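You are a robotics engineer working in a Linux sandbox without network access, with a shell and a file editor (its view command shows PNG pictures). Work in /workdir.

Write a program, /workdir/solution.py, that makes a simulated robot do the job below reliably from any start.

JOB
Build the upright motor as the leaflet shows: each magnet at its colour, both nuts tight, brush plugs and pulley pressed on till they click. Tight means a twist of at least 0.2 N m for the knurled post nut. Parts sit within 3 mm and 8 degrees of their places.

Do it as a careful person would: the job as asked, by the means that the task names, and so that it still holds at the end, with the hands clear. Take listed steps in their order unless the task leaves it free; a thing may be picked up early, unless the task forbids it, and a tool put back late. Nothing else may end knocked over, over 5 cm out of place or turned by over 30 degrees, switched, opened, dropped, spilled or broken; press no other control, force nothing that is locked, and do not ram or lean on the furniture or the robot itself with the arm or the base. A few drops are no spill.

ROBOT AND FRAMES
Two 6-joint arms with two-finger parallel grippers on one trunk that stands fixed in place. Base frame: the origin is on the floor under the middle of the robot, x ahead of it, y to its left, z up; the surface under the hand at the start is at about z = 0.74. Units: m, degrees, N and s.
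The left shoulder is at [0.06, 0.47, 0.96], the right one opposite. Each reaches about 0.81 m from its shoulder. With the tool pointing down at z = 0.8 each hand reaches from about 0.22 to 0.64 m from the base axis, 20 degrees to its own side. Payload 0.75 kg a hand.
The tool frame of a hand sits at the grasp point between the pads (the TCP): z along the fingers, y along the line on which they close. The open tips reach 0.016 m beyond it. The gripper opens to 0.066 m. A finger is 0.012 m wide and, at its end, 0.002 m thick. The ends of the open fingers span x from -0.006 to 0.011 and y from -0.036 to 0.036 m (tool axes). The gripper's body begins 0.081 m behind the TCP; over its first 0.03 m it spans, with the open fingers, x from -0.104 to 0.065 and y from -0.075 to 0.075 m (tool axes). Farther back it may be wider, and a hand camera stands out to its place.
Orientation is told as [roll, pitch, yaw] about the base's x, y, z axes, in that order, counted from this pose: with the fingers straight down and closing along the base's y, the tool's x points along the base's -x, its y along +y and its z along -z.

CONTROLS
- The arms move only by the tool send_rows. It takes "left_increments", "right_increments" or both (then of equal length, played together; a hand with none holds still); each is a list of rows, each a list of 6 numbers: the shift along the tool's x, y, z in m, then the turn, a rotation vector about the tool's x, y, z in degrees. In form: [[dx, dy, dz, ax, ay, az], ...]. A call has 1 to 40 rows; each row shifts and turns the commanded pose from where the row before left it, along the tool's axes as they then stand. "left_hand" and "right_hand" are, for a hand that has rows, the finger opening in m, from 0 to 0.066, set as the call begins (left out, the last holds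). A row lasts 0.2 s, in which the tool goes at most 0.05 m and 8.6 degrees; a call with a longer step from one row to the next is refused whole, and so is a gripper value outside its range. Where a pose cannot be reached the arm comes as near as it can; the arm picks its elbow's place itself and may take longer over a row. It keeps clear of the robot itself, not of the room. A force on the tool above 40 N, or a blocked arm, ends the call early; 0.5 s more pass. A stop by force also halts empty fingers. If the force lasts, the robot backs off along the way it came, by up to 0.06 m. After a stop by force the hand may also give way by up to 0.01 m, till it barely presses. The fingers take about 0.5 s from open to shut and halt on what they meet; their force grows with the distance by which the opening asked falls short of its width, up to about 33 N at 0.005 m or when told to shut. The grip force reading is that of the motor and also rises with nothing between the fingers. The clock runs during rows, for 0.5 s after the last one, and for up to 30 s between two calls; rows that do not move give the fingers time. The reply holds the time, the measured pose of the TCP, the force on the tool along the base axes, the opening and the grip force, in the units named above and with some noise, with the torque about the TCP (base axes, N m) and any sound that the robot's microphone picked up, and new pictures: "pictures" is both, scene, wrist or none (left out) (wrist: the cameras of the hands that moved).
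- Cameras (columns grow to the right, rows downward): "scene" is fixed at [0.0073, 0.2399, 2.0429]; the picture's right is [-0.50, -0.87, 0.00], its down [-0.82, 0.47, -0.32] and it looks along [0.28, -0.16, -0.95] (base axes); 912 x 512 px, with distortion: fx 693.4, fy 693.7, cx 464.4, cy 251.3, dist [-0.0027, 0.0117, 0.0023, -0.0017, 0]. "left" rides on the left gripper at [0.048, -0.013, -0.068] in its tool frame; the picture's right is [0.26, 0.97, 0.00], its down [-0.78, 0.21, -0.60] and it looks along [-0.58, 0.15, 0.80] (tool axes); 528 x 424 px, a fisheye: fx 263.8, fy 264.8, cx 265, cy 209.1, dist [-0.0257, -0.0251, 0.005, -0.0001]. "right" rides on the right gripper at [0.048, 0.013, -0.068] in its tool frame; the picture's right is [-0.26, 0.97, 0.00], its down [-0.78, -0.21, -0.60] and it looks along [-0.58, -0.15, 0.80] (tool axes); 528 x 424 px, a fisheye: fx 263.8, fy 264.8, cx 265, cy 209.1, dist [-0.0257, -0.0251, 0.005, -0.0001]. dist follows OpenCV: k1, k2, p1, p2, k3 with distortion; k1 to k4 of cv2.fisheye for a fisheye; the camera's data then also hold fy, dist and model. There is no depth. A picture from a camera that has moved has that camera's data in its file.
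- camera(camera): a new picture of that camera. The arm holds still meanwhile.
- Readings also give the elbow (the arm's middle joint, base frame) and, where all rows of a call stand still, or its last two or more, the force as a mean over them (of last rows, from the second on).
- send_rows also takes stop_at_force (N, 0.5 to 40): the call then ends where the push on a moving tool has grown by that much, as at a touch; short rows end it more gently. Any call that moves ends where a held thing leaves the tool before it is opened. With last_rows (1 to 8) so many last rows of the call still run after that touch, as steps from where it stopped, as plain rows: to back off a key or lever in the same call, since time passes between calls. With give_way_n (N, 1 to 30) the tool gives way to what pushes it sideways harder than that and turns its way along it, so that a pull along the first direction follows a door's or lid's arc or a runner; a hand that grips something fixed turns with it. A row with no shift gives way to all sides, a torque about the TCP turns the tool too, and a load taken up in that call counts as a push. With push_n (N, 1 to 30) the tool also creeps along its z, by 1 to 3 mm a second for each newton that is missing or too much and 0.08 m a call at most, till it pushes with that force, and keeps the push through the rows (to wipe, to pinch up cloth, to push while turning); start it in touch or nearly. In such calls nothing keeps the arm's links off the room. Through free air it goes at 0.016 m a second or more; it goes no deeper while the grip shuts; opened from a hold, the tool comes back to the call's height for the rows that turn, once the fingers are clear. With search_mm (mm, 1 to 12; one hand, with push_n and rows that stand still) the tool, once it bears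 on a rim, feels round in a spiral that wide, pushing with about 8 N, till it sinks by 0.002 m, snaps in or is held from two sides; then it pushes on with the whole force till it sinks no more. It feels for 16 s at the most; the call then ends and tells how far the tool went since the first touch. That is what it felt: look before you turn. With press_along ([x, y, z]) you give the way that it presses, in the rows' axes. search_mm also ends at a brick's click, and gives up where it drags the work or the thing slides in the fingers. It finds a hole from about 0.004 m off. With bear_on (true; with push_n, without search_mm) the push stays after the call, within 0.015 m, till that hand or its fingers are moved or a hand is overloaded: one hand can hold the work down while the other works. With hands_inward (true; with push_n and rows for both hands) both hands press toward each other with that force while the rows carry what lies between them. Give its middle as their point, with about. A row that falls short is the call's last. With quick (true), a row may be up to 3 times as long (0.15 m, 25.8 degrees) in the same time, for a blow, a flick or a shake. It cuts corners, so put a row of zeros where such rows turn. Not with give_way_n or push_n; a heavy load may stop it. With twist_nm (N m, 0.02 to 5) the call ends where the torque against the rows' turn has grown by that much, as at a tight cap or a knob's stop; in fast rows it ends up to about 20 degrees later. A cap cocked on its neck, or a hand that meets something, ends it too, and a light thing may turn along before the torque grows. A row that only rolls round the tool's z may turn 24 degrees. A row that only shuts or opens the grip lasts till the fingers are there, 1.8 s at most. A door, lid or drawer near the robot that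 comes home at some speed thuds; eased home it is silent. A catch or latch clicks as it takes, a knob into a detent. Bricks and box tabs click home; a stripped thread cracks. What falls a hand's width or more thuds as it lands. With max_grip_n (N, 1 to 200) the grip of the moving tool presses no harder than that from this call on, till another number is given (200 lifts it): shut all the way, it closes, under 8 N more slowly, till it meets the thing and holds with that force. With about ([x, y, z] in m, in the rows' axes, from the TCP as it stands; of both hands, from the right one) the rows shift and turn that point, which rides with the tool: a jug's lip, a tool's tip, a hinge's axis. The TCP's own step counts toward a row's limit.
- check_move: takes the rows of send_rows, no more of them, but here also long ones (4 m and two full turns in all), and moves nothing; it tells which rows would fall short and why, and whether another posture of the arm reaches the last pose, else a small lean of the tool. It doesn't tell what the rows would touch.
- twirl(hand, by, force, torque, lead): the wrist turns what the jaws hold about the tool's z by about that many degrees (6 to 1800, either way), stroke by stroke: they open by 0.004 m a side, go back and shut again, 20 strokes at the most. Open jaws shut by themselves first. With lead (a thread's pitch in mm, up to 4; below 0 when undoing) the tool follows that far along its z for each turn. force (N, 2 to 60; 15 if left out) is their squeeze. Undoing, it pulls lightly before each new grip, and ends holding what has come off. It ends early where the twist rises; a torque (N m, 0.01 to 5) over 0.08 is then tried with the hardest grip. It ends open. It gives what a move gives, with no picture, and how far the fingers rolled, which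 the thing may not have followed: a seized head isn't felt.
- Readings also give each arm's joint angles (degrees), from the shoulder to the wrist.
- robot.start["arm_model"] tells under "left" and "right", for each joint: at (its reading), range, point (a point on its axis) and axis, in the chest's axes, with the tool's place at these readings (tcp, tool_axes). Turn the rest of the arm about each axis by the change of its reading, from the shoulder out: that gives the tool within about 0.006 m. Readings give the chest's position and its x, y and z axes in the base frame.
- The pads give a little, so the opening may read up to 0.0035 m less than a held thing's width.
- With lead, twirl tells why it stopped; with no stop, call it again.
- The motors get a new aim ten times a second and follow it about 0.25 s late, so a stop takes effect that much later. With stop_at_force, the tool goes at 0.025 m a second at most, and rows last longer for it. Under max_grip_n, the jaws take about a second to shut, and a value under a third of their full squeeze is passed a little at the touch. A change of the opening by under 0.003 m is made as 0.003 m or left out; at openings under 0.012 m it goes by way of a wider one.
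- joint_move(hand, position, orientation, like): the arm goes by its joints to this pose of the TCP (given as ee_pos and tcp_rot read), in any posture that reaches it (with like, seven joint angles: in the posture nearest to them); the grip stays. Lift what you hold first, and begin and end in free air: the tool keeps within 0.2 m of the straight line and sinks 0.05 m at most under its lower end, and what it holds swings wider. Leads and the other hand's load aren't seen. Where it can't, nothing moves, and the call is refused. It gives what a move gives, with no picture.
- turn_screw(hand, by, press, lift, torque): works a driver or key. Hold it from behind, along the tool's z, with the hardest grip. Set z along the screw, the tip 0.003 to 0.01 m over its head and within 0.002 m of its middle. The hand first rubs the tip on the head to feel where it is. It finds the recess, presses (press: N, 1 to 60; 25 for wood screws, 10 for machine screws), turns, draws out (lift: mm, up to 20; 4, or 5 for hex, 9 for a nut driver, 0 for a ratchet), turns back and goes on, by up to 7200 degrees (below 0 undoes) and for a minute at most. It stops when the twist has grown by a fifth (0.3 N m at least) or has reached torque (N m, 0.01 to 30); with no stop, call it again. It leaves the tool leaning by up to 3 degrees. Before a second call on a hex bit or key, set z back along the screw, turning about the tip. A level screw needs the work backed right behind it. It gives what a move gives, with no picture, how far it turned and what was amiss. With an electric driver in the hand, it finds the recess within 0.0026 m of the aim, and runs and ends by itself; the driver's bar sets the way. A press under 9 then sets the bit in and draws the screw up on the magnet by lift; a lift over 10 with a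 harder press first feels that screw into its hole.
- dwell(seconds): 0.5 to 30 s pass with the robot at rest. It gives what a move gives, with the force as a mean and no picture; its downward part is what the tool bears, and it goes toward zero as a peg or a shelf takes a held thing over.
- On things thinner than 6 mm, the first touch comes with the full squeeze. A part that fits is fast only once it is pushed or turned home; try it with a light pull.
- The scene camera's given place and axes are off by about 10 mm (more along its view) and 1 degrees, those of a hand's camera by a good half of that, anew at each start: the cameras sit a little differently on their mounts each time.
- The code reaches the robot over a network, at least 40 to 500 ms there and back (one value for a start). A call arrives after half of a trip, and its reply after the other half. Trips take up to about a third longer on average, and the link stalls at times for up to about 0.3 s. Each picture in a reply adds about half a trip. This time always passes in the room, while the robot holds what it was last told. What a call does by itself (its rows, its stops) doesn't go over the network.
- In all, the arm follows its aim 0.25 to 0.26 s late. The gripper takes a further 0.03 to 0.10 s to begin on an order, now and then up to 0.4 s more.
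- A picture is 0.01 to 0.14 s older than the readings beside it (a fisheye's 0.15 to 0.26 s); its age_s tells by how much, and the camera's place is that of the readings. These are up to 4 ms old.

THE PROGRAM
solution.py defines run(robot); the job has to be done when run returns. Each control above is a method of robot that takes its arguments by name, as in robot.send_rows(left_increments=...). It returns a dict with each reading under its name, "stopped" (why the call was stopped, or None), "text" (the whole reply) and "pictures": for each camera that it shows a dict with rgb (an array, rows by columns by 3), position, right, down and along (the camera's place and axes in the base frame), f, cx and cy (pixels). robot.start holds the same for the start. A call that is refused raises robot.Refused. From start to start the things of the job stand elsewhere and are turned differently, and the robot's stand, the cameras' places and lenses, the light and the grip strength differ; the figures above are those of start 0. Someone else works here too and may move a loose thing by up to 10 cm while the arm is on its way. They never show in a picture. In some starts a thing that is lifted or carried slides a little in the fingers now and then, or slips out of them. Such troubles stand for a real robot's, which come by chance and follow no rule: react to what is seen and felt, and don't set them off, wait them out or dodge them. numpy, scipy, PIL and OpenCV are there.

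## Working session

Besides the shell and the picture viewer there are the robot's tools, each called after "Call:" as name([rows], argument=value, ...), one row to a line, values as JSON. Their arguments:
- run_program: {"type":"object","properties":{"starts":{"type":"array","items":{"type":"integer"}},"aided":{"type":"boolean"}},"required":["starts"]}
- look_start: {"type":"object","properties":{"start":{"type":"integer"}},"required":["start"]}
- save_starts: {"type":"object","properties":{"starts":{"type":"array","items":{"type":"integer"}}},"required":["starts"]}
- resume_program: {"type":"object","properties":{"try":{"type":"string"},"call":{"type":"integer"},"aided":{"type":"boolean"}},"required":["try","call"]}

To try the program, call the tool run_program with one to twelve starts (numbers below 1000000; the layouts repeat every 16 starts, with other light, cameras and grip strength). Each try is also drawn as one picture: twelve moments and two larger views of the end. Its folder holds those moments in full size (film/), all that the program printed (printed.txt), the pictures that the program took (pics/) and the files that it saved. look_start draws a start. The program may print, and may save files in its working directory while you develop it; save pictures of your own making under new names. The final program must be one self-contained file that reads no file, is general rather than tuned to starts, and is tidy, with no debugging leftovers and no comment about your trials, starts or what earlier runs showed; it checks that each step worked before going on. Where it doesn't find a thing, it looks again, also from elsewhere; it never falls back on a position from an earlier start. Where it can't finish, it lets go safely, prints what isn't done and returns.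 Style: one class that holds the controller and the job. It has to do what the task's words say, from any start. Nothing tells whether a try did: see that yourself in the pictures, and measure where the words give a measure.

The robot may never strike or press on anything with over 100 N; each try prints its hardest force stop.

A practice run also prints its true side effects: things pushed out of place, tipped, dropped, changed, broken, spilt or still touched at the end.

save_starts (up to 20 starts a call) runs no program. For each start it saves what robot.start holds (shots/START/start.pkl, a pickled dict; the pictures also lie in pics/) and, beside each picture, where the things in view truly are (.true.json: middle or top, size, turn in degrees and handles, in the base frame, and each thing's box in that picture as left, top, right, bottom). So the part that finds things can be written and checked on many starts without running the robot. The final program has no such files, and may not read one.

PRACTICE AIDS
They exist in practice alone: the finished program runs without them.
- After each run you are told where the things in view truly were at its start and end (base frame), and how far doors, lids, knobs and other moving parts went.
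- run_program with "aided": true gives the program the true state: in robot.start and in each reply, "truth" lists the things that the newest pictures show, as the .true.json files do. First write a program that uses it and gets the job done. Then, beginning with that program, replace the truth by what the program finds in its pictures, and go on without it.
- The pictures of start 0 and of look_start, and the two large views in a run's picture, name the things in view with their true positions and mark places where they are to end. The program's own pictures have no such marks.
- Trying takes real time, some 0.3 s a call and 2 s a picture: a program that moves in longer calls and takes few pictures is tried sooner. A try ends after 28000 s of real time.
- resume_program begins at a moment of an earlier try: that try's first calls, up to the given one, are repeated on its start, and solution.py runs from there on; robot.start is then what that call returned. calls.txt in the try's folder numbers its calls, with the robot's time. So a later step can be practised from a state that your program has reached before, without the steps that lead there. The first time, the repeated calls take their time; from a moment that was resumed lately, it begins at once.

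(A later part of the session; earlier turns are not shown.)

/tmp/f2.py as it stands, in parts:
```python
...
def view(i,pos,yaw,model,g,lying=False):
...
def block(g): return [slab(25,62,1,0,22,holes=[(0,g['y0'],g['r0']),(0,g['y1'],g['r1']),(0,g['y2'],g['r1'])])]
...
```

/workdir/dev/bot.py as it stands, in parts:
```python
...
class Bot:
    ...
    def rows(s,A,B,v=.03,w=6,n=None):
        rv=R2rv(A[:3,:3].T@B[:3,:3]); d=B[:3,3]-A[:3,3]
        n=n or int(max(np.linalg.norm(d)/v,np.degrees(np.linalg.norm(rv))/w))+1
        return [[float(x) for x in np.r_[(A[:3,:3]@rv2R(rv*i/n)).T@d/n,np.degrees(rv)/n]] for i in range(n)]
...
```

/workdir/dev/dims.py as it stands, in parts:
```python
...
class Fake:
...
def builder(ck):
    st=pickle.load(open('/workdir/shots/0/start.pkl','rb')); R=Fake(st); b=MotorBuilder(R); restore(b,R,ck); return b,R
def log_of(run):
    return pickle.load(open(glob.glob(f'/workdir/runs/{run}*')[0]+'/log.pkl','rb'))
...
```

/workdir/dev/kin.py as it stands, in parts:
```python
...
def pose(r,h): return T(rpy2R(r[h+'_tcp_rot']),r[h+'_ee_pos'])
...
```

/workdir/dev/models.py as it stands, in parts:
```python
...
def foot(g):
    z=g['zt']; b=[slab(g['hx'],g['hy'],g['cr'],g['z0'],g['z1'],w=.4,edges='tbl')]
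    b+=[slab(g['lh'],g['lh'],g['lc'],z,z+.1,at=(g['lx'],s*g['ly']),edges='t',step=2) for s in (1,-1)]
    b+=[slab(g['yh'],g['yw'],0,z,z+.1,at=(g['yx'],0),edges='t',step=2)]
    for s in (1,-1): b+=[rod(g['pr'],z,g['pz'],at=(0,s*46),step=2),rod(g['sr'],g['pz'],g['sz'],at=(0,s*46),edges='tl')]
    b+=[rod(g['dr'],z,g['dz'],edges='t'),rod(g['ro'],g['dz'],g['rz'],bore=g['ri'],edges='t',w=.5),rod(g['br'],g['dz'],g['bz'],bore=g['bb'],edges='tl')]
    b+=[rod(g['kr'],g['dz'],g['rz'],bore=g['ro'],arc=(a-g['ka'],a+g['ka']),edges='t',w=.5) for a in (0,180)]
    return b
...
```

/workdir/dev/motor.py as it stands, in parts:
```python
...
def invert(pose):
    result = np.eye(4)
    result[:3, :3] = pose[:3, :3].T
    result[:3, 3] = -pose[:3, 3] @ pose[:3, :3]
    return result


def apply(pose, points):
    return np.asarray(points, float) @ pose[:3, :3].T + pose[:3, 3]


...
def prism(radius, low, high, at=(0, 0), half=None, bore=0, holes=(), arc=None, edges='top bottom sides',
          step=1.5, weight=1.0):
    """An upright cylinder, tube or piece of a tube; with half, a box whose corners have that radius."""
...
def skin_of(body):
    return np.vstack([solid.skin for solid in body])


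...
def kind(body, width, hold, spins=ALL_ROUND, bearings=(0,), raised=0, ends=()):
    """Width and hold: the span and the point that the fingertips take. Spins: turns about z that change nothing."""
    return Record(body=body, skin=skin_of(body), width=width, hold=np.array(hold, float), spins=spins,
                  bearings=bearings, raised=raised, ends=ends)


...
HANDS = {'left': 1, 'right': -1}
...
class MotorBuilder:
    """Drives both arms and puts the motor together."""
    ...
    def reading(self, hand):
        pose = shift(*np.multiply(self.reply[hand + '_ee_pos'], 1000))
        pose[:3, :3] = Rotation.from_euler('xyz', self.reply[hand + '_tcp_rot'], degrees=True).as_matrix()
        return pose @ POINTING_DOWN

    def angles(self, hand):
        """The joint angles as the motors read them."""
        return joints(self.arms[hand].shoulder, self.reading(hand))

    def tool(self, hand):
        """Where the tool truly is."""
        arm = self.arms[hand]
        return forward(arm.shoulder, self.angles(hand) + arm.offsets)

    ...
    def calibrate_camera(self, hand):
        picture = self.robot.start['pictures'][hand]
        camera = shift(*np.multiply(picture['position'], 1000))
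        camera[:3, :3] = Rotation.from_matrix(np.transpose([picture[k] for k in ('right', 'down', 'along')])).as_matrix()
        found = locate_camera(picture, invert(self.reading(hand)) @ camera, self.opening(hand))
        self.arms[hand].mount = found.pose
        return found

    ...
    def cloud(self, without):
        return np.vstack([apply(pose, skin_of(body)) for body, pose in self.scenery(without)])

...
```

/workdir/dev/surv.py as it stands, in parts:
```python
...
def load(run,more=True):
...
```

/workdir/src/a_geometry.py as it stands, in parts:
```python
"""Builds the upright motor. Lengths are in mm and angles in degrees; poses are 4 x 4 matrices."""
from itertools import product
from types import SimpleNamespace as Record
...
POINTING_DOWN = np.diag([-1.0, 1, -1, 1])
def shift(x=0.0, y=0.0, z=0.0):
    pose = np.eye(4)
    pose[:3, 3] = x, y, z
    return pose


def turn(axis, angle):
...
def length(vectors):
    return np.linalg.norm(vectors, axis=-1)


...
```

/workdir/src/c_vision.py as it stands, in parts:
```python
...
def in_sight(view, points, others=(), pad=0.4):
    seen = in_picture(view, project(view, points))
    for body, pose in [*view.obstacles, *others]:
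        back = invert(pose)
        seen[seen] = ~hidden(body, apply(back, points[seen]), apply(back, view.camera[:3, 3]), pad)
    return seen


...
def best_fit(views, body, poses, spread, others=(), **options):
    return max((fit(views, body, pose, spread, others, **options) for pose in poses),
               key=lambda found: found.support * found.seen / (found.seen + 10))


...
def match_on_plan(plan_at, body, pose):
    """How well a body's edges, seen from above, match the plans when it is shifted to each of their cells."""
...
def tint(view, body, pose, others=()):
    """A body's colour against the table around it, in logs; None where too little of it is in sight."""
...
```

```bash
cd /workdir; cat > /tmp/n1.py <<'E'
from dims import *
for run,a,z in (('026_start6',231,268),('026_start6',329,372)):
    L=log_of(run); b,R=builder(f'/workdir/runs/{run}/ck_right nut.pkl'); h='left' if a<300 else 'right'
    cmd=None
    for n in range(a-1,z):
        l=L[n]; b.reply=l['r']; rows=np.array(l['kw'][h+'_increments']); 
        if l['kw'].get('pictures'): continue
        d=(b.reading(h)[:3,:3]@rows[:,:3].sum(0))*1e3
        print(n,len(rows),f"roll {rows[:,5].sum():.0f}",'cmd',d.round(1),'tip',(apply(invert(b.foot)@b.tool(h),[0,0,14])).round(1),b.angles(h).round(1),'stop' if l['r']['stopped'] else '')
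E
./py /tmp/n1.py
```

```text
230 9 roll -0 cmd [ 0.3  0.7 -3.9] tip [-0.2 43.8 94.3] [-52.3  43.2  64.5   3.   71.    2.1] 
231 9 roll 0 cmd [0.6 0.8 0. ] tip [ 0.  44.3 94.4] [-52.3  43.2  64.5   3.2  71.1   2. ] 
232 1 roll 0 cmd [ 0.5  0.6 -1.5] tip [ 0.1 44.6 92.5] [-52.3  43.3  64.5   3.2  71.    2. ] 
233 8 roll -142 cmd [0. 0. 0.] tip [ 0.4 46.2 89.8] [ -52.3   43.4   64.9    3.6   70.7 -139.5] 
235 1 roll -0 cmd [ 0.3 -1.   2. ] tip [-0.2 46.7 89.6] [ -52.4   43.4   64.9    3.6   70.8 -140. ] 
236 1 roll 1 cmd [0. 0. 0.] tip [-0.8 47.6 90.6] [ -52.3   43.4   64.7    3.5   71.5 -139.8] 
238 1 roll -0 cmd [ 1.1 -1.8  1.3] tip [ 1.2 45.  90.6] [ -52.3   43.5   64.6    3.5   70.7 -139.6] 
239 1 roll -1 cmd [0. 0. 0.] tip [ 0.8 44.7 90.6] [ -52.3   43.5   64.6    3.4   70.7 -139.7] 
241 1 roll -0 cmd [ 0.1 -0.   1.3] tip [ 0.3 45.1 90.7] [ -52.3   43.5   64.6    3.4   70.9 -139.8] 
242 1 roll 1 cmd [0. 0. 0.] tip [ 0.9 44.9 90.7] [ -52.3   43.4   64.7    3.5   70.6 -139.7] 
245 27 roll 280 cmd [0. 0. 0.] tip [ 0.2 45.  90.3] [-52.3  43.6  64.4   3.4  71.1 140.2] 
246 1 roll 0 cmd [ 0.4 -0.4  1.5] tip [ 0.8 44.7 90.3] [-52.4  43.6  64.4   3.5  70.9 140.4] 
247 14 roll -281 cmd [0. 0. 0.] tip [ 1.7 44.1 92.8] [ -52.4   43.6   63.9    3.6   71.4 -139.6] 
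250 27 roll 280 cmd [0. 0. 0.] tip [ 2.1 44.9 91.7] [-52.2  43.7  64.    3.4  71.2 139.3] 
251 1 roll -0 cmd [-0.9 -0.   0.6] tip [ 1.4 44.5 91.4] [-52.2  43.7  64.    3.2  71.3 139.7] 
252 14 roll -280 cmd [0. 0. 0.] tip [ 1.3 44.5 91.5] [ -52.3   43.7   64.     3.3   71.3 -139.7] 
255 27 roll 280 cmd [0. 0. 0.] tip [ 1.3 44.7 91.2] [-52.3  43.8  63.9   3.4  71.5 139.4] 
256 1 roll -0 cmd [-0.4  0.1  0.8] tip [ 0.5 44.9 91.4] [-52.2  43.7  64.    3.1  71.5 139.7] 
257 14 roll -280 cmd [0. 0. 0.] tip [ 0.1 45.6 91.7] [ -52.3   43.8   63.8    3.2   71.9 -139.3] 
260 27 roll 280 cmd [0. 0. 0.] tip [-0.6 45.7 91.7] [-52.3  43.7  64.    3.2  71.9 139.3] 
261 1 roll 0 cmd [ 0.9 -0.6  0.5] tip [ 0.3 44.3 91.5] [-52.3  43.8  63.9   3.3  71.6 139.8] 
262 14 roll -280 cmd [0. 0. 0.] tip [ 0.8 43.7 92.6] [ -52.4   43.7   63.8    3.3   71.5 -139.6] 
264 1 roll 0 cmd [-0.6  0.9 -0. ] tip [-0.5 45.2 92.6] [ -52.4   43.7   63.8    3.3   72.  -140.1] 
265 1 roll 1 cmd [0. 0. 0.] tip [-0.1 44.9 92.5] [ -52.4   43.8   63.7    3.4   72.  -139.7] 
328 9 roll 0 cmd [ 0.4 -0.6 -3.3] tip [ -0.2 -44.6  98.2] [51.6 45.8 58.2  2.  74.8  1.3] 
329 9 roll -0 cmd [ 0.1 -0.8 -2.6] tip [  0.2 -45.1  95.3] [51.6 46.  58.5  1.8 74.4  1.3] 
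330 1 roll -0 cmd [-0.  -0.6 -2. ] tip [ -0.2 -45.3  94. ] [51.6 46.  58.8  1.8 74.1  1.4] 
331 8 roll -141 cmd [0. 0. 0.] tip [ -1.3 -47.9  89.6] [  51.6   46.1   59.4    1.7   73.9 -139.2] 
333 1 roll 0 cmd [0.9 1.6 2.1] tip [ -0.2 -46.8  91.5] [  51.6   46.4   58.5    1.7   74.5 -139.8] 
334 1 roll 1 cmd [0. 0. 0.] tip [ -0.3 -44.8  91.4] [  51.6   46.4   58.5    2.    74.1 -139.5] 
336 1 roll -0 cmd [ 0.5 -0.2  0.8] tip [ -0.4 -44.9  91.1] [  51.6   46.3   58.6    2.    74.  -139.4] 
337 1 roll 1 cmd [0. 0. 0.] tip [ -0.6 -46.4  91.1] [  51.6   46.3   58.7    1.7   74.3 -138.4] 
339 1 roll 0 cmd [0.4 0.6 1. ] tip [ -0.9 -46.8  91.2] [  51.6   46.3   58.7    1.7   74.5 -138.4] 
340 1 roll -2 cmd [0. 0. 0.] tip [  0.2 -46.   90.5] [  51.6   46.3   58.8    1.6   73.9 -139.4] 
343 27 roll 280 cmd [0. 0. 0.] tip [ -0.4 -46.2  91.8] [ 51.6  46.3  58.5   1.7  74.4 139.6] 
344 1 roll 0 cmd [0.3 0.5 0.5] tip [  1.4 -44.2  91.3] [ 51.6  46.4  58.5   1.7  73.8 139.9] 
345 14 roll -280 cmd [0. 0. 0.] tip [  0.1 -44.5  90.9] [  51.6   46.4   58.5    1.9   74.  -139.3] 
347 1 roll -0 cmd [-0.  -0.5  1.2] tip [ -0.1 -44.7  90.7] [  51.6   46.5   58.5    1.8   74.  -139.7] 
348 1 roll 1 cmd [0. 0. 0.] tip [ -0.5 -45.4  90.9] [  51.6   46.4   58.6    1.8   74.1 -139.6] 
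350 1 roll -0 cmd [ 0.4 -0.1  1.2] tip [ -0.4 -46.2  91. ] [  51.6   46.4   58.5    1.7   74.4 -139.4] 
351 1 roll 1 cmd [0. 0. 0.] tip [  0.2 -47.   90.9] [  51.6   46.4   58.6    1.5   74.4 -138.3] 
353 1 roll 0 cmd [-0.1  1.   1. ] tip [  0.5 -46.5  93.1] [  51.6   46.4   58.1    1.4   74.9 -138.1] 
354 1 roll -2 cmd [0. 0. 0.] tip [  0.9 -44.9  94.2] [  51.6   46.4   57.9    1.6   74.7 -139.3] 
357 27 roll 280 cmd [0. 0. 0.] tip [  0.1 -45.2  92.8] [ 51.6  46.5  57.9   1.7  74.8 139.4] 
358 1 roll -0 cmd [-0.3 -0.6 -0.2] tip [ -0.2 -45.6  94.9] [ 51.7  46.5  57.6   1.6  75.4 139.8] 
359 14 roll -280 cmd [0. 0. 0.] tip [  0.  -44.7  93.7] [  51.6   46.5   57.8    1.8   75.  -139.3] 
361 1 roll -0 cmd [ 0.2 -0.4 -0.8] tip [  0.9 -44.4  93.9] [  51.6   46.6   57.6    1.7   74.9 -139.9] 
362 1 roll 1 cmd [0. 0. 0.] tip [  0.8 -44.6  93.8] [  51.7   46.6   57.6    1.6   75.  -139.6] 
364 1 roll 0 cmd [-0.3 -0.3 -0.9] tip [  0.6 -44.8  93.8] [  51.6   46.6   57.7    1.7   75.  -139.5] 
365 1 roll 1 cmd [0. 0. 0.] tip [  0.6 -44.7  93.7] [  51.6   46.6   57.7    1.7   75.  -138.6] 
368 27 roll 280 cmd [0. 0. 0.] tip [  0.1 -44.9  92.3] [ 51.7  46.5  58.1   1.5  74.6 141.5] 
369 1 roll -0 cmd [ 0.1 -0.2  0.2] tip [ -0.1 -45.2  92.2] [ 51.7  46.6  58.    1.5  74.8 141.8] 
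370 14 roll -282 cmd [0. 0. 0.] tip [ -0.9 -45.9  91.5] [  51.7   46.5   58.3    1.6   74.7 -139.2] 
```

```bash
cd /workdir; cat > /tmp/n2.py <<'E'
from dims import *
import re,collections
for run in ('026_start0','026_start6'):
    L=log_of(run); C=collections.Counter()
    for n,l in enumerate(L):
        r=l['r']
        if r.get('stopped') or r.get('heard'): print(run[-6:],n,r.get('heard'),(r.get('stopped') or '')[:150], {k:v for k,v in l['kw'].items() if 'incr' not in k})
E
./py /tmp/n2.py; grep -v -E "calibrate|spot| foot sup|stroke|centred|placed| # (True|False)" runs/026_start0/debug.txt | cut -c1-150 | sed -n '8,30p;52,75p'
```

```text
start0 130 None stopped in row 5 (left hand): the held thing left the tool; the commanded pose is now the measured one {}
start0 329 None stopped in row 26 (left hand): the torque grew by the amount asked; the commanded pose is now the measured one {'max_grip_n': 7, 'twist_nm': 0.06, 'left_hand': 0.0}
start0 335 None stopped in row 18 (left hand): the torque grew by the amount asked; the commanded pose is now the measured one {'twist_nm': 0.3}
start0 474 None stopped in row 26 (left hand): the held thing left the tool; the commanded pose is now the measured one {'max_grip_n': 7, 'twist_nm': 0.06, 'left_hand': 0.0}
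start0 588 snap  {}
start0 642 snap  {}
start0 648 None stopped in row 3 (left hand): the force on the tool passed its limit at 42 N (the readings are from after the stop); the commanded pose is now the mea {}
start0 681 snap  {}
start0 705 None stopped in row 3 (left hand): the force on the tool passed its limit at 42 N (the readings are from after the stop); the commanded pose is now the mea {}
start6 289 None stopped in row 26 (left hand): the torque grew by the amount asked; the commanded pose is now the measured one {'max_grip_n': 7, 'twist_nm': 0.06, 'left_hand': 0.0}
start6 295 None stopped in row 19 (left hand): the torque grew by the amount asked; the commanded pose is now the measured one {'twist_nm': 0.3}
start6 407 None stopped in row 27 (right hand): the torque grew by the amount asked; the commanded pose is now the measured one {'max_grip_n': 7, 'twist_nm': 0.06, 'right_hand': 0.0}
start6 413 None stopped in row 14 (right hand): the torque grew by the amount asked; the commanded pose is now the measured one {'twist_nm': 0.3}
start6 425 None stopped in row 17 (right hand): the force on the tool passed its limit at 48 N (the readings are from after the stop); the commanded pose is now the m {'give_way_n': 30}
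start6 533 snap  {}
start6 553 None stopped in row 3 (left hand): the force on the tool passed its limit at 40 N (the readings are from after the stop); the commanded pose is now the mea {}
48 held sup 0.74 n 276 [ 0.09  0.35 -0.87 -0.51  0.67 -0.05]
53 held sup 0.86 n 276 [ 0.07 -0.01 -0.05  0.45  0.02 -0.01]
58 held sup 0.85 n 276 [-0.01 -0.01  0.02 -0.06  0.04  0.  ]
59 peck 23.39 [0. 0.] [ 0.61 -2.06 -1.07] [0.9, -1.4, 0.6]
60 peck 23.39 [0. 0.] [-0.51  0.39 -1.19] [-0.2, 1.1, 0.7]
61 peck 23.39 [0.3 0. ] [ 0.28  0.19 -1.72] [0.2, 0.3, 1.1]
62 peck 23.39 [ 0.6 -0.6] [ 0.26  0.51 -1.9 ] [-0.6, 0.2, 0.3]
63 peck 23.39 [ 0.9 -0.9] [ 2.1  -1.49  0.26] [0.3, 0.7, 5.0]
64 peck 23.39 [-1.2  1.2] [-1.06 -0.25 -0.67] [0.6, -0.7, 0.1]
65 peck 23.39 [-1.2  1.5] [-2.82  2.45 -1.17] [-1.7, 0.0, 4.0]
66 peck 23.39 [-0.9  1.5] [-1.36  1.27 -1.76] [-0.7, 1.9, 2.6]
67 peck 23.39 [ 0.6 -0.9] [ 0.82 -0.26 -2.19] [0.3, -1.3, 2.0]
68 peck 23.39 [ 0.3 -1.2] [ 0.58 -0.11 -1.88] [-0.2, 1.3, 0.8]
70 held sup 0.88 n 260 [-0.18  0.02 -0.07  0.21 -2.44  0.02]
71 peck 23.39 [0. 0.] [ 3.05 -4.19 11.67] [-0.9, 1.0, 0.8]
72 peck 23.39 [0. 0.] [ 0.62 -0.81 11.71] [0.1, 0.9, 0.8]
73 peck 23.39 [-0.3  0.6] [ 0.23 -0.51 12.13] [0.4, -0.4, 0.6]
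74 peck 23.39 [-0.6  0.9] [-0.62  0.17 11.69] [-0.4, 0.9, 0.4]
75 peck 23.39 [-0.6  1.2] [-0.72  0.28 11.99] [0.2, 0.3, -0.2]
76 peck 23.39 [-0.3  1.2] [ 0.25  1.14 13.22] [1.7, -1.5, 1.3]
77 peck 23.39 [ 1.2 -1.2] [ 0.53  0.4  11.25] [-2.1, 1.1, 0.4]
78 peck 23.39 [-1.5  1.5] [-0.78  0.64 12.02] [0.4, -0.1, 1.2]
79 peck 23.39 [ 1.2 -1.5] [ 1.02 -1.51 12.51] [0.3, -0.6, 1.5]
103 peck 23.39 [ 1.5 -0.3] [ 1.12 -0.06 13.06] [0.9, -0.6, 0.9]
104 peck 23.39 [-1.5  1.5] [-1.43  1.57 12.22] [-1.3, 1.2, 0.6]
106 held sup 0.85 n 274 [-0.08  0.01  0.12 -0.15 -0.16 -0.01]
106 # MISHAP the ring does not go in
108 # red magnet ------
108 route red magnet [('l', np.float64(0.2)), ('l', np.float64(0.1))]
110 rest sup 0.91 n 107 [ 1.26  0.64 -1.16  0.   -0.   -0.64]
112 rest sup 0.92 n 116 [ 0.37 -0.07 -0.96  0.   -0.    0.49]
114 at grasp [-0.53 -1.19 -0.41  0.02 -0.15  0.12]
115 shut 35.5 33.1
117 held sup 0.91 n 102 [-0.29 -1.44 -0.44 -0.19 -0.27 -0.13]
122 held sup 0.89 n 104 [ 0.03 -0.03  0.38  0.16 -0.13  4.69]
127 unsettled [ 1.14  0.57 -0.34  0.24  0.14 -0.01]
128 held sup 0.85 n 105 [0.   0.1  0.02 0.03 0.2  0.42]
129 peck 45.74 [0. 0.] [ 1.71 -0.66 -2.78] [1.6, -0.8, 5.1]
130 stopped stopped in row 5 (left hand): the held thing left the tool; the commanded pose is now the measured one
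130 # MISHAP the red magnet slipped out of the fingers
130 # blue magnet ------
130 route blue magnet [('l', np.float64(0.2)), ('l', np.float64(0.1))]
132 rest sup 0.83 n 129 [ 0.66 -0.05 -0.23 -0.    0.   -0.28]
134 rest sup 0.75 n 148 [-0.23 -0.6  -1.22 -0.   -0.    0.33]
135 at grasp [-0.02  0.17 -1.46  0.14 -0.09  0.11]
136 shut 35.5 33.1
138 held sup 0.85 n 142 [-0.2   0.43  0.44 -0.   -0.36 -0.34]
```

```bash
cd /workdir; sed -n '/pulley ------/,$p' runs/026_start6/debug.txt | grep -E "lower|press|placed|held|peck" | cut -c1-130 | head -20;  sed -n '/left plug ------/,/right plug ------/p' runs/026_start0/debug.txt | cut -c1-130 | head -30; cat > /tmp/c1.py <<'E'
from dims import *
out=[]
for f in sorted(glob.glob('shots/*/start.pkl'))+sorted(glob.glob('runs/027*/log.pkl')):
    s=pickle.load(open(f,'rb')); s=s[0]['r'] if isinstance(s,list) else s
    b=MotorBuilder(Fake(s)); out+=[b.calibrate_camera(h).support for h in HANDS]
print(np.sort(out))
E
./py /tmp/c1.py
```

```text
519 held sup 0.71 n 175 [-1.29  1.75  0.65 -0.77  1.92  0.13]
524 held sup 0.65 n 177 [-0.13  0.03  0.48 -1.27 -3.24  0.39]
527 held sup 0.65 n 175 [ 0.06  0.06  0.02 -0.28 -0.59  0.05]
528 peck 112.48 [0. 0.] [ 0.55  0.75 -2.93] [0.8, 0.6, 2.2]
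529 lower 96.5 [1.2  1.49 2.78] [0.7, 1.2, 3.8]
530 press 5 False [  0.49   2.61 100.17] [5.0, 5.1, 13.2] [-0.08, 0.08, 0.07]
531 press 10 False [  0.22   2.27 100.19] [3.4, 2.6, 15.9] [0.0, 0.0, 0.05]
532 press 15 False [ 0.11  0.96 99.61] [2.8, 4.0, 19.6] [-0.03, 0.04, 0.05]
533 press 20 False [ 0.2   0.96 98.81] [2.4, 2.8, 22.4] [-0.06, -0.07, 0.04]
534 press 25 False [ 0.2   0.86 98.61] [2.3, 2.7, 22.7] [0.15, -0.13, 0.04]
538 placed sup 0.59 n 193 [ 1.71 -0.62 -1.46 -1.11 -1.28 -0.  ]
543 placed sup 0.77 n 195 [-0.32 -0.25 -0.82  0.02  0.18 -0.  ]
547 press 5 False [ -0.24  -0.7  113.33] [-1.1, 0.7, 11.6] [0.06, 0.12, -0.03]
548 press 10 False [ -1.24   0.39 113.25] [-2.9, 4.2, 15.5] [0.0, 0.1, -0.04]
549 press 15 False [ -1.24   0.29 113.15] [-1.6, 3.9, 19.9] [0.11, 0.08, 0.0]
550 press 20 False [ -1.24   0.29 113.15] [-0.5, 1.9, 26.0] [0.03, 0.16, -0.01]
551 press 25 False [ -1.37   0.4  113.07] [0.0, 2.3, 29.2] [-0.03, 0.18, 0.02]
552 press 30 False [ -1.37   0.4  113.07] [2.4, -3.1, 34.9] [0.12, 0.27, 0.01]
553 press 35 False [ -1.37   0.5  113.46] [-1.7, 2.1, 1.4] [0.01, -0.03, 0.0]
545 # left plug ------
545 route left plug [('l', np.float64(2.6)), ('l', np.float64(8.9))]
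547 rest sup 0.85 n 103 [ 4.46  0.67 -1.18 -0.    0.    0.21]
549 rest sup 0.85 n 92 [ 0.08  0.16  0.96 -0.    0.    0.29]
552 at grasp [-0.97 -0.17 -0.99  0.26 -0.36  0.38]
553 shut 11.5 32.9
555 held sup 0.88 n 47 [-0.55 -0.53 -0.46 -0.09  1.06 -0.18]
562 held sup 0.96 n 41 [-3.65  0.5   5.57  0.37 -5.36  0.88]
562 foot sup 0.93 n 40 [ 0.31 -0.99  0.04 -0.   -0.   -0.04]
567 unsettled [ 2.28 -0.62  0.61 -0.28 -0.05  1.76]
568 held sup 0.88 n 49 [ 0.06  0.03  0.04 -0.24  0.65 -0.57]
568 foot sup 0.90 n 32 [ 0.43 -1.26  0.07 -0.   -0.   -0.18]
569 peck 83.04 [0. 0.] [-1.95  1.41 -6.8 ] [-1.6, 0.4, 2.9]
570 lower 63.4 [ 0.72 -3.11  4.4 ] [-1.9, -1.7, 3.6]
571 press 5 False [ 0.59 11.17 85.35] [-2.3, 2.3, 10.3] [0.1, 0.15, 0.03]
572 press 10 False [ 0.68 11.17 85.36] [-3.1, 1.5, 14.2] [-0.07, 0.19, -0.06]
573 press 15 False [ 0.92 11.12 85.14] [-3.1, 2.4, 23.1] [0.06, 0.37, -0.05]
574 press 20 False [ 1.01 11.25 85.08] [-2.4, 0.2, 25.3] [0.0, 0.4, -0.07]
575 press 25 False [ 1.23 11.11 84.76] [-4.1, 2.1, 33.5] [0.17, 0.6, -0.15]
579 foot sup 0.78 n 137 [ 0.31 -0.84  0.08 -0.01 -0.    0.38]
579 placed sup 0.84 n 72 [ 1.21  0.26  2.05  0.24 -0.72 -0.  ]
579 # [('black bru', [386.0, 65.0, 823.0], 121.0, 0)]
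checkpoint left plug call 579
581 foot sup 0.80 n 201 [-0.19  1.64 -0.03 -0.    0.    0.09]
581 placed sup 0.75 n 78 [ 0.43  0.49  2.18 -0.53 -0.53 -0.  ]
588 press 5 False [-0.96 13.91 98.79] [-1.4, 1.2, 8.7] [-0.06, -0.07, 0.01]
589 press 10 False [-0.89 13.89 98.7 ] [3.6, -4.6, 15.4] [0.14, 0.06, -0.03]
590 press 15 False [-0.92 13.97 98.61] [4.1, -3.2, 17.1] [0.06, 0.17, -0.04]
591 press 20 False [-1.02 13.97 98.62] [1.9, -2.8, 20.4] [-0.23, -0.07, 0.06]
592 press 25 False [-1.08 14.02 98.66] [3.1, -4.1, 23.6] [-0.26, -0.09, 0.07]
[0.95 0.96 0.97 0.97 0.98 0.98 0.98 0.98 0.98 0.98 0.98 0.98 0.98 0.98 0.98 0.98 0.99 0.99 0.99 0.99 0.99 0.99 0.99 0.99 0.99 0.99 0.99 0.99 0.99 1.   1.   1.   1.   1.   1.   1.   1.   1.   1.
 1.   1.   1.   1.   1.   1.   1.   1.   1.  ]
```

```bash
cd /workdir; cp -r src src_026; cat > src/d_parts.py <<'E'
# ------------------------------------------------------------------ the parts
# A part's frame has its origin under its middle and z upward as it sits in the motor.

ALL_ROUND, TWO_WAYS = range(0, 360, 15), (0, 180)
UPRIGHT = np.eye(4)


def on_side(height, middle, way=90):
    return shift(z=height) @ turn('y', way) @ shift(z=-middle)


def upside_down(height):
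    return shift(z=height) @ turn('x', 180)


def is_lying(pose):
    return abs(pose[2, 2]) < 0.7


def kind_of(body, colour, width, hold, rests, spins=ALL_ROUND, bearings=(0,), ends=(), raised=0, flips=False, sunk=0,
            proud=0, fastening=None):
    """Describes a kind of part.

    colour: in logs against the table. width, hold: the span and the point that the fingertips take; bearings, ends
    and raised: the other directions and points that they may take. rests: its poses on the table, the usual one first.
    spins, flips: the turns that change nothing. sunk: its height when it stands in the parts block.
    proud: how far it stands above its seat until it is fastened.
    """
    skin = skin_of(body)
    return Record(body=body, skin=skin, colour=colour, width=width, hold=np.array(hold, float), rests=rests, spins=spins,
                  bearings=bearings, ends=ends, raised=raised, flips=flips, sunk=sunk, proud=proud, fastening=fastening,
                  middle=(skin.min(0) + skin.max(0)) / 2)


def magnet(colour):
    return kind_of([prism(25.4, 0, 39, bore=19.8, arc=(-47.5, 47.5))], colour, 37.4, (17.2, 0, 30.5),
                   [shift(-19.5), on_side(25.4, 19.5), on_side(-13.4, 19.5, -90)], (0,), TWO_WAYS, flips=True)


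RING = kind_of([prism(29, 0, 32, bore=26.4, step=2)], (-0.46, -0.46, -0.47), 58, (0, 0, 16), [UPRIGHT, on_side(29, 16)],
               flips=True)
RED_MAGNET, BLUE_MAGNET = magnet((-0.35, -0.95, -1.0)), magnet((-0.9, -0.74, -0.37))
ARMATURE = kind_of([prism(2, 0, 12.8, edges='sides'), prism(17.8, 12.8, 41.3), prism(18, 44.1, 51.2),
                    prism(4.4, 51.2, 51.7, edges='top'), prism(2.9, 51.2, 85, edges='top sides', step=1),
                    prism(1.9, 85, 96.5, edges='sides', step=1), prism(1.05, 96.5, 98, edges='top')],
                   (-0.4, -0.55, -0.62), 36, (0, 0, 42.5), [UPRIGHT, on_side(18, 45)], sunk=9.2)
COLLAR = kind_of([prism(7.4, 0, 7.8, bore=3.55, step=1)], (0.13, 0.18, 0.29), 15, (0, 0, 2.2), [UPRIGHT, on_side(7.4, 3.9)],
                 flips=True)
BRIDGE = kind_of([prism(8, 0, 8, half=(58, 14), step=2,
                        holes=[(0, 0, 3.5), (14.5, 0, 3), (-14.5, 0, 3), (POST_Y, 0, 3.6), (-POST_Y, 0, 3.6)])],
                 (-0.36, -0.72, -0.77), 28, (0, 0, 2), [UPRIGHT], TWO_WAYS, ends=(45, -45))
NUT = kind_of([prism(6, 0, 3.2, edges=''), prism(12.1, 3.2, 13, bore=3.15, step=1)], (0.1, 0.11, 0), 24.2, (0, 0, 3.8),
              [UPRIGHT, on_side(12.1, 8), upside_down(13)], proud=5.5, fastening='screw')
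PLUG = kind_of([prism(1.3, 0, 2, edges='bottom', step=1), prism(2.55, 2, 17.2, edges='sides', step=1),
                prism(6.4, 17.2, 30.3, step=1), prism(3.15, 30.3, 31, edges='top', step=1)],
               (-0.87, -0.88, -0.87), 13, (0, 0, 20), [on_side(6.4, 15.5), upside_down(31)], raised=5, sunk=5.3, proud=1.3,
               fastening='press')
PULLEY = kind_of([prism(14.1, 0.4, 2.4, edges='bottom sides', step=1.2), prism(11, 2.4, 9.6, edges=''),
                  prism(14.1, 9.6, 11.3, edges='bottom sides', step=1.2), prism(13.5, 11.3, 12, bore=2.7, edges='top', step=1.2)],
                 (0.14, 0.04, -0.6), 28, (0, 0, 1.8), [UPRIGHT, on_side(14.1, 6)], flips=True, proud=1, fastening='press')
BLOCK = kind_of([prism(0, 0, 22, half=(25, 62), step=3, holes=[(0, 33, 5.5), (0, -13.5, 3.2), (0, -46, 3.2)])],
                (0.01, -0.1, -0.28), 50, (0, 0, 11), [UPRIGHT], (0,))

FINGERTIP = np.array([3.3, 0, 16])
KEY_TOP, BRIDGE_TOP, SHOULDER, SHAFT_TOP = 22.6, 83.0, 99.5, 112.5

# The leaflet's steps: name, kind, seat on the foot, and the mouths on the way down as height, play and the part
# that they belong to, if not to the foot.
STEPS = (
    ('ring', RING, shift(z=13.8), [(KEY_TOP, 1.3, None)]),
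    ('red magnet', RED_MAGNET, shift(z=16.4) @ turn('z', 90), [(45.8, 1.5, 'ring'), (KEY_TOP, 1.0, None)]),
    ('blue magnet', BLUE_MAGNET, shift(z=16.4) @ turn('z', -90), [(45.8, 1.5, 'ring'), (KEY_TOP, 1.0, None)]),
    ('armature', ARMATURE, shift(z=14.5), [(42.4, 2.0, None), (23, 0.9, None)]),
    ('collar', COLLAR, shift(z=66.3), [(SHAFT_TOP, 2.0, 'armature'), (SHOULDER, 0.9, 'armature')]),
    ('bridge', BRIDGE, shift(z=75) @ turn('z', 90),
     [(SHAFT_TOP, 2.0, 'armature'), (SHOULDER, 1.5, None), (STUD_TOP, 0.9, None)]),
    ('left nut', NUT, shift(0, POST_Y, BRIDGE_TOP), [(STUD_TOP, 0.9, None)]),
    ('right nut', NUT, shift(0, -POST_Y, BRIDGE_TOP), [(STUD_TOP, 0.9, None)]),
    ('left plug', PLUG, shift(0, 14.5, 66.4), [(BRIDGE_TOP, 0.8, 'bridge')]),
    ('right plug', PLUG, shift(0, -14.5, 66.4), [(BRIDGE_TOP, 0.8, 'bridge')]),
    ('pulley', PULLEY, shift(z=SHOULDER), [(SHAFT_TOP, 1.0, 'armature')]))


def turns_freely(kind, pose):
    return kind.spins is ALL_ROUND and not is_lying(pose)


def grips_on(kind, toppled):
    """Tool poses in the part's frame, each with whether it is exact enough to put the part in.

    A lying part is taken with the fingertips past its widest line.
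    """
    hold = kind.hold + [0, 0, kind.raised * toppled]
    leans = [side * lean for side in (1, -1) for lean in (35, 40, 45, 50, *range(60, 141, 10))] if toppled else range(-40, 41, 5)
    for lean, bearing, along, skew in product(leans, kind.bearings, (0, *kind.ends),
                                              (0,) if kind.spins is ALL_ROUND else (0, 10, -10)):
        depth = 2.2 + 2.8 * np.sin(np.radians(lean)) ** 8 if toppled else 0
        yield (shift(*hold) @ shift(along) @ turn('z', bearing) @ turn('x', skew) @ turn('y', -lean) @ POINTING_DOWN
               @ shift(*[0, 0, depth] - FINGERTIP)), not (along or skew)


def equivalents(kind, poses, skews=(0,)):
    """For each of the poses, all those that look the same and can be gripped as well."""
    lying = is_lying(poses[0])
    spins = np.add.outer(TWO_WAYS, skews).ravel() if lying and kind.spins is ALL_ROUND else kind.spins
    flips = [UPRIGHT, upside_down(2 * kind.middle[2])] if lying and kind.flips else [UPRIGHT]
    return np.array(poses)[:, None] @ np.array([turn('z', spin) @ flip for spin in spins for flip in flips])


def clearance(body, pose, cloud):
    """About how far a body of convex solids stays from a cloud of points."""
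    local = apply(invert(pose), cloud[length(cloud - pose[:3, 3]) < 200])
    return min((local @ solid.planes[:, :3].T + solid.planes[:, 3]).max(1).min(initial=50) for solid in body)


def fit_resting(views, kind, poses, others, level=None):
    """Fits a part that rests on the table, starting from each of the poses."""
    frame = shift(*apply(poses[0], kind.middle))
    spread = [2, 2, 0.3, 0.02, 0.02, 0.01 if turns_freely(kind, poses[0]) else 4]
    return best_fit(views, kind.body, poses, spread, others, frame=frame)


def likely_places(plan_at, free, kind, rest):
    """The poses of a resting part, from the plans' corner, at which its edges match best."""
    yaws = (0,) if turns_freely(kind, rest) else range(0, 180 if kind.spins is TWO_WAYS else 360, 6)
    scores, ways = np.zeros(free.shape, np.float32), np.zeros(free.shape)
    for yaw in yaws:
        score = match_on_plan(plan_at, kind.body, turn('z', yaw) @ rest) * free
        ways[score > scores], scores = yaw, np.maximum(scores, score)
    for _ in range(5):
        i, j = np.unravel_index(scores.argmax(), scores.shape)
        cv2.circle(scores, (int(j), int(i)), 8, 0, -1)
        yield shift(CELL * i, CELL * j) @ turn('z', ways[i, j]) @ rest


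def examine(views, kind, pose, others):
    """Fits a resting part in the views that show it best, and rates it by its edges and its colour."""
    def clearness(view):
        return in_sight(view, apply(pose, kind.skin[::5]), others).mean() ** 2 / length(view.camera[:3, 3] - pose[:3, 3])

    views = sorted(views, key=clearness)[-4:]
    found = fit_resting(views, kind, [pose], others)
    tints = [colour for colour in (tint(view, kind.body, found.pose, others) for view in views) if colour is not None]
    off = np.median(tints, 0) - kind.colour if tints else np.full(3, 9.0)
    found.merit = found.support * found.seen / (found.seen + 8) - (length(off - off.mean()) ** 2 + off.mean() ** 2 / 2)
    return found


E
sed -i 's/def fit_resting(views, kind, poses, others, level=None)/def fit_resting(views, kind, poses, others)/' src/d_parts.py
python3 - <<'E'
p='/workdir/src/a_geometry.py'; s=open(p).read()
s=s.replace("from itertools import product","from functools import cache\nfrom itertools import product")
open(p,'w').write(s)
E
python3 --version
```

```text
Python 3.13.15
```

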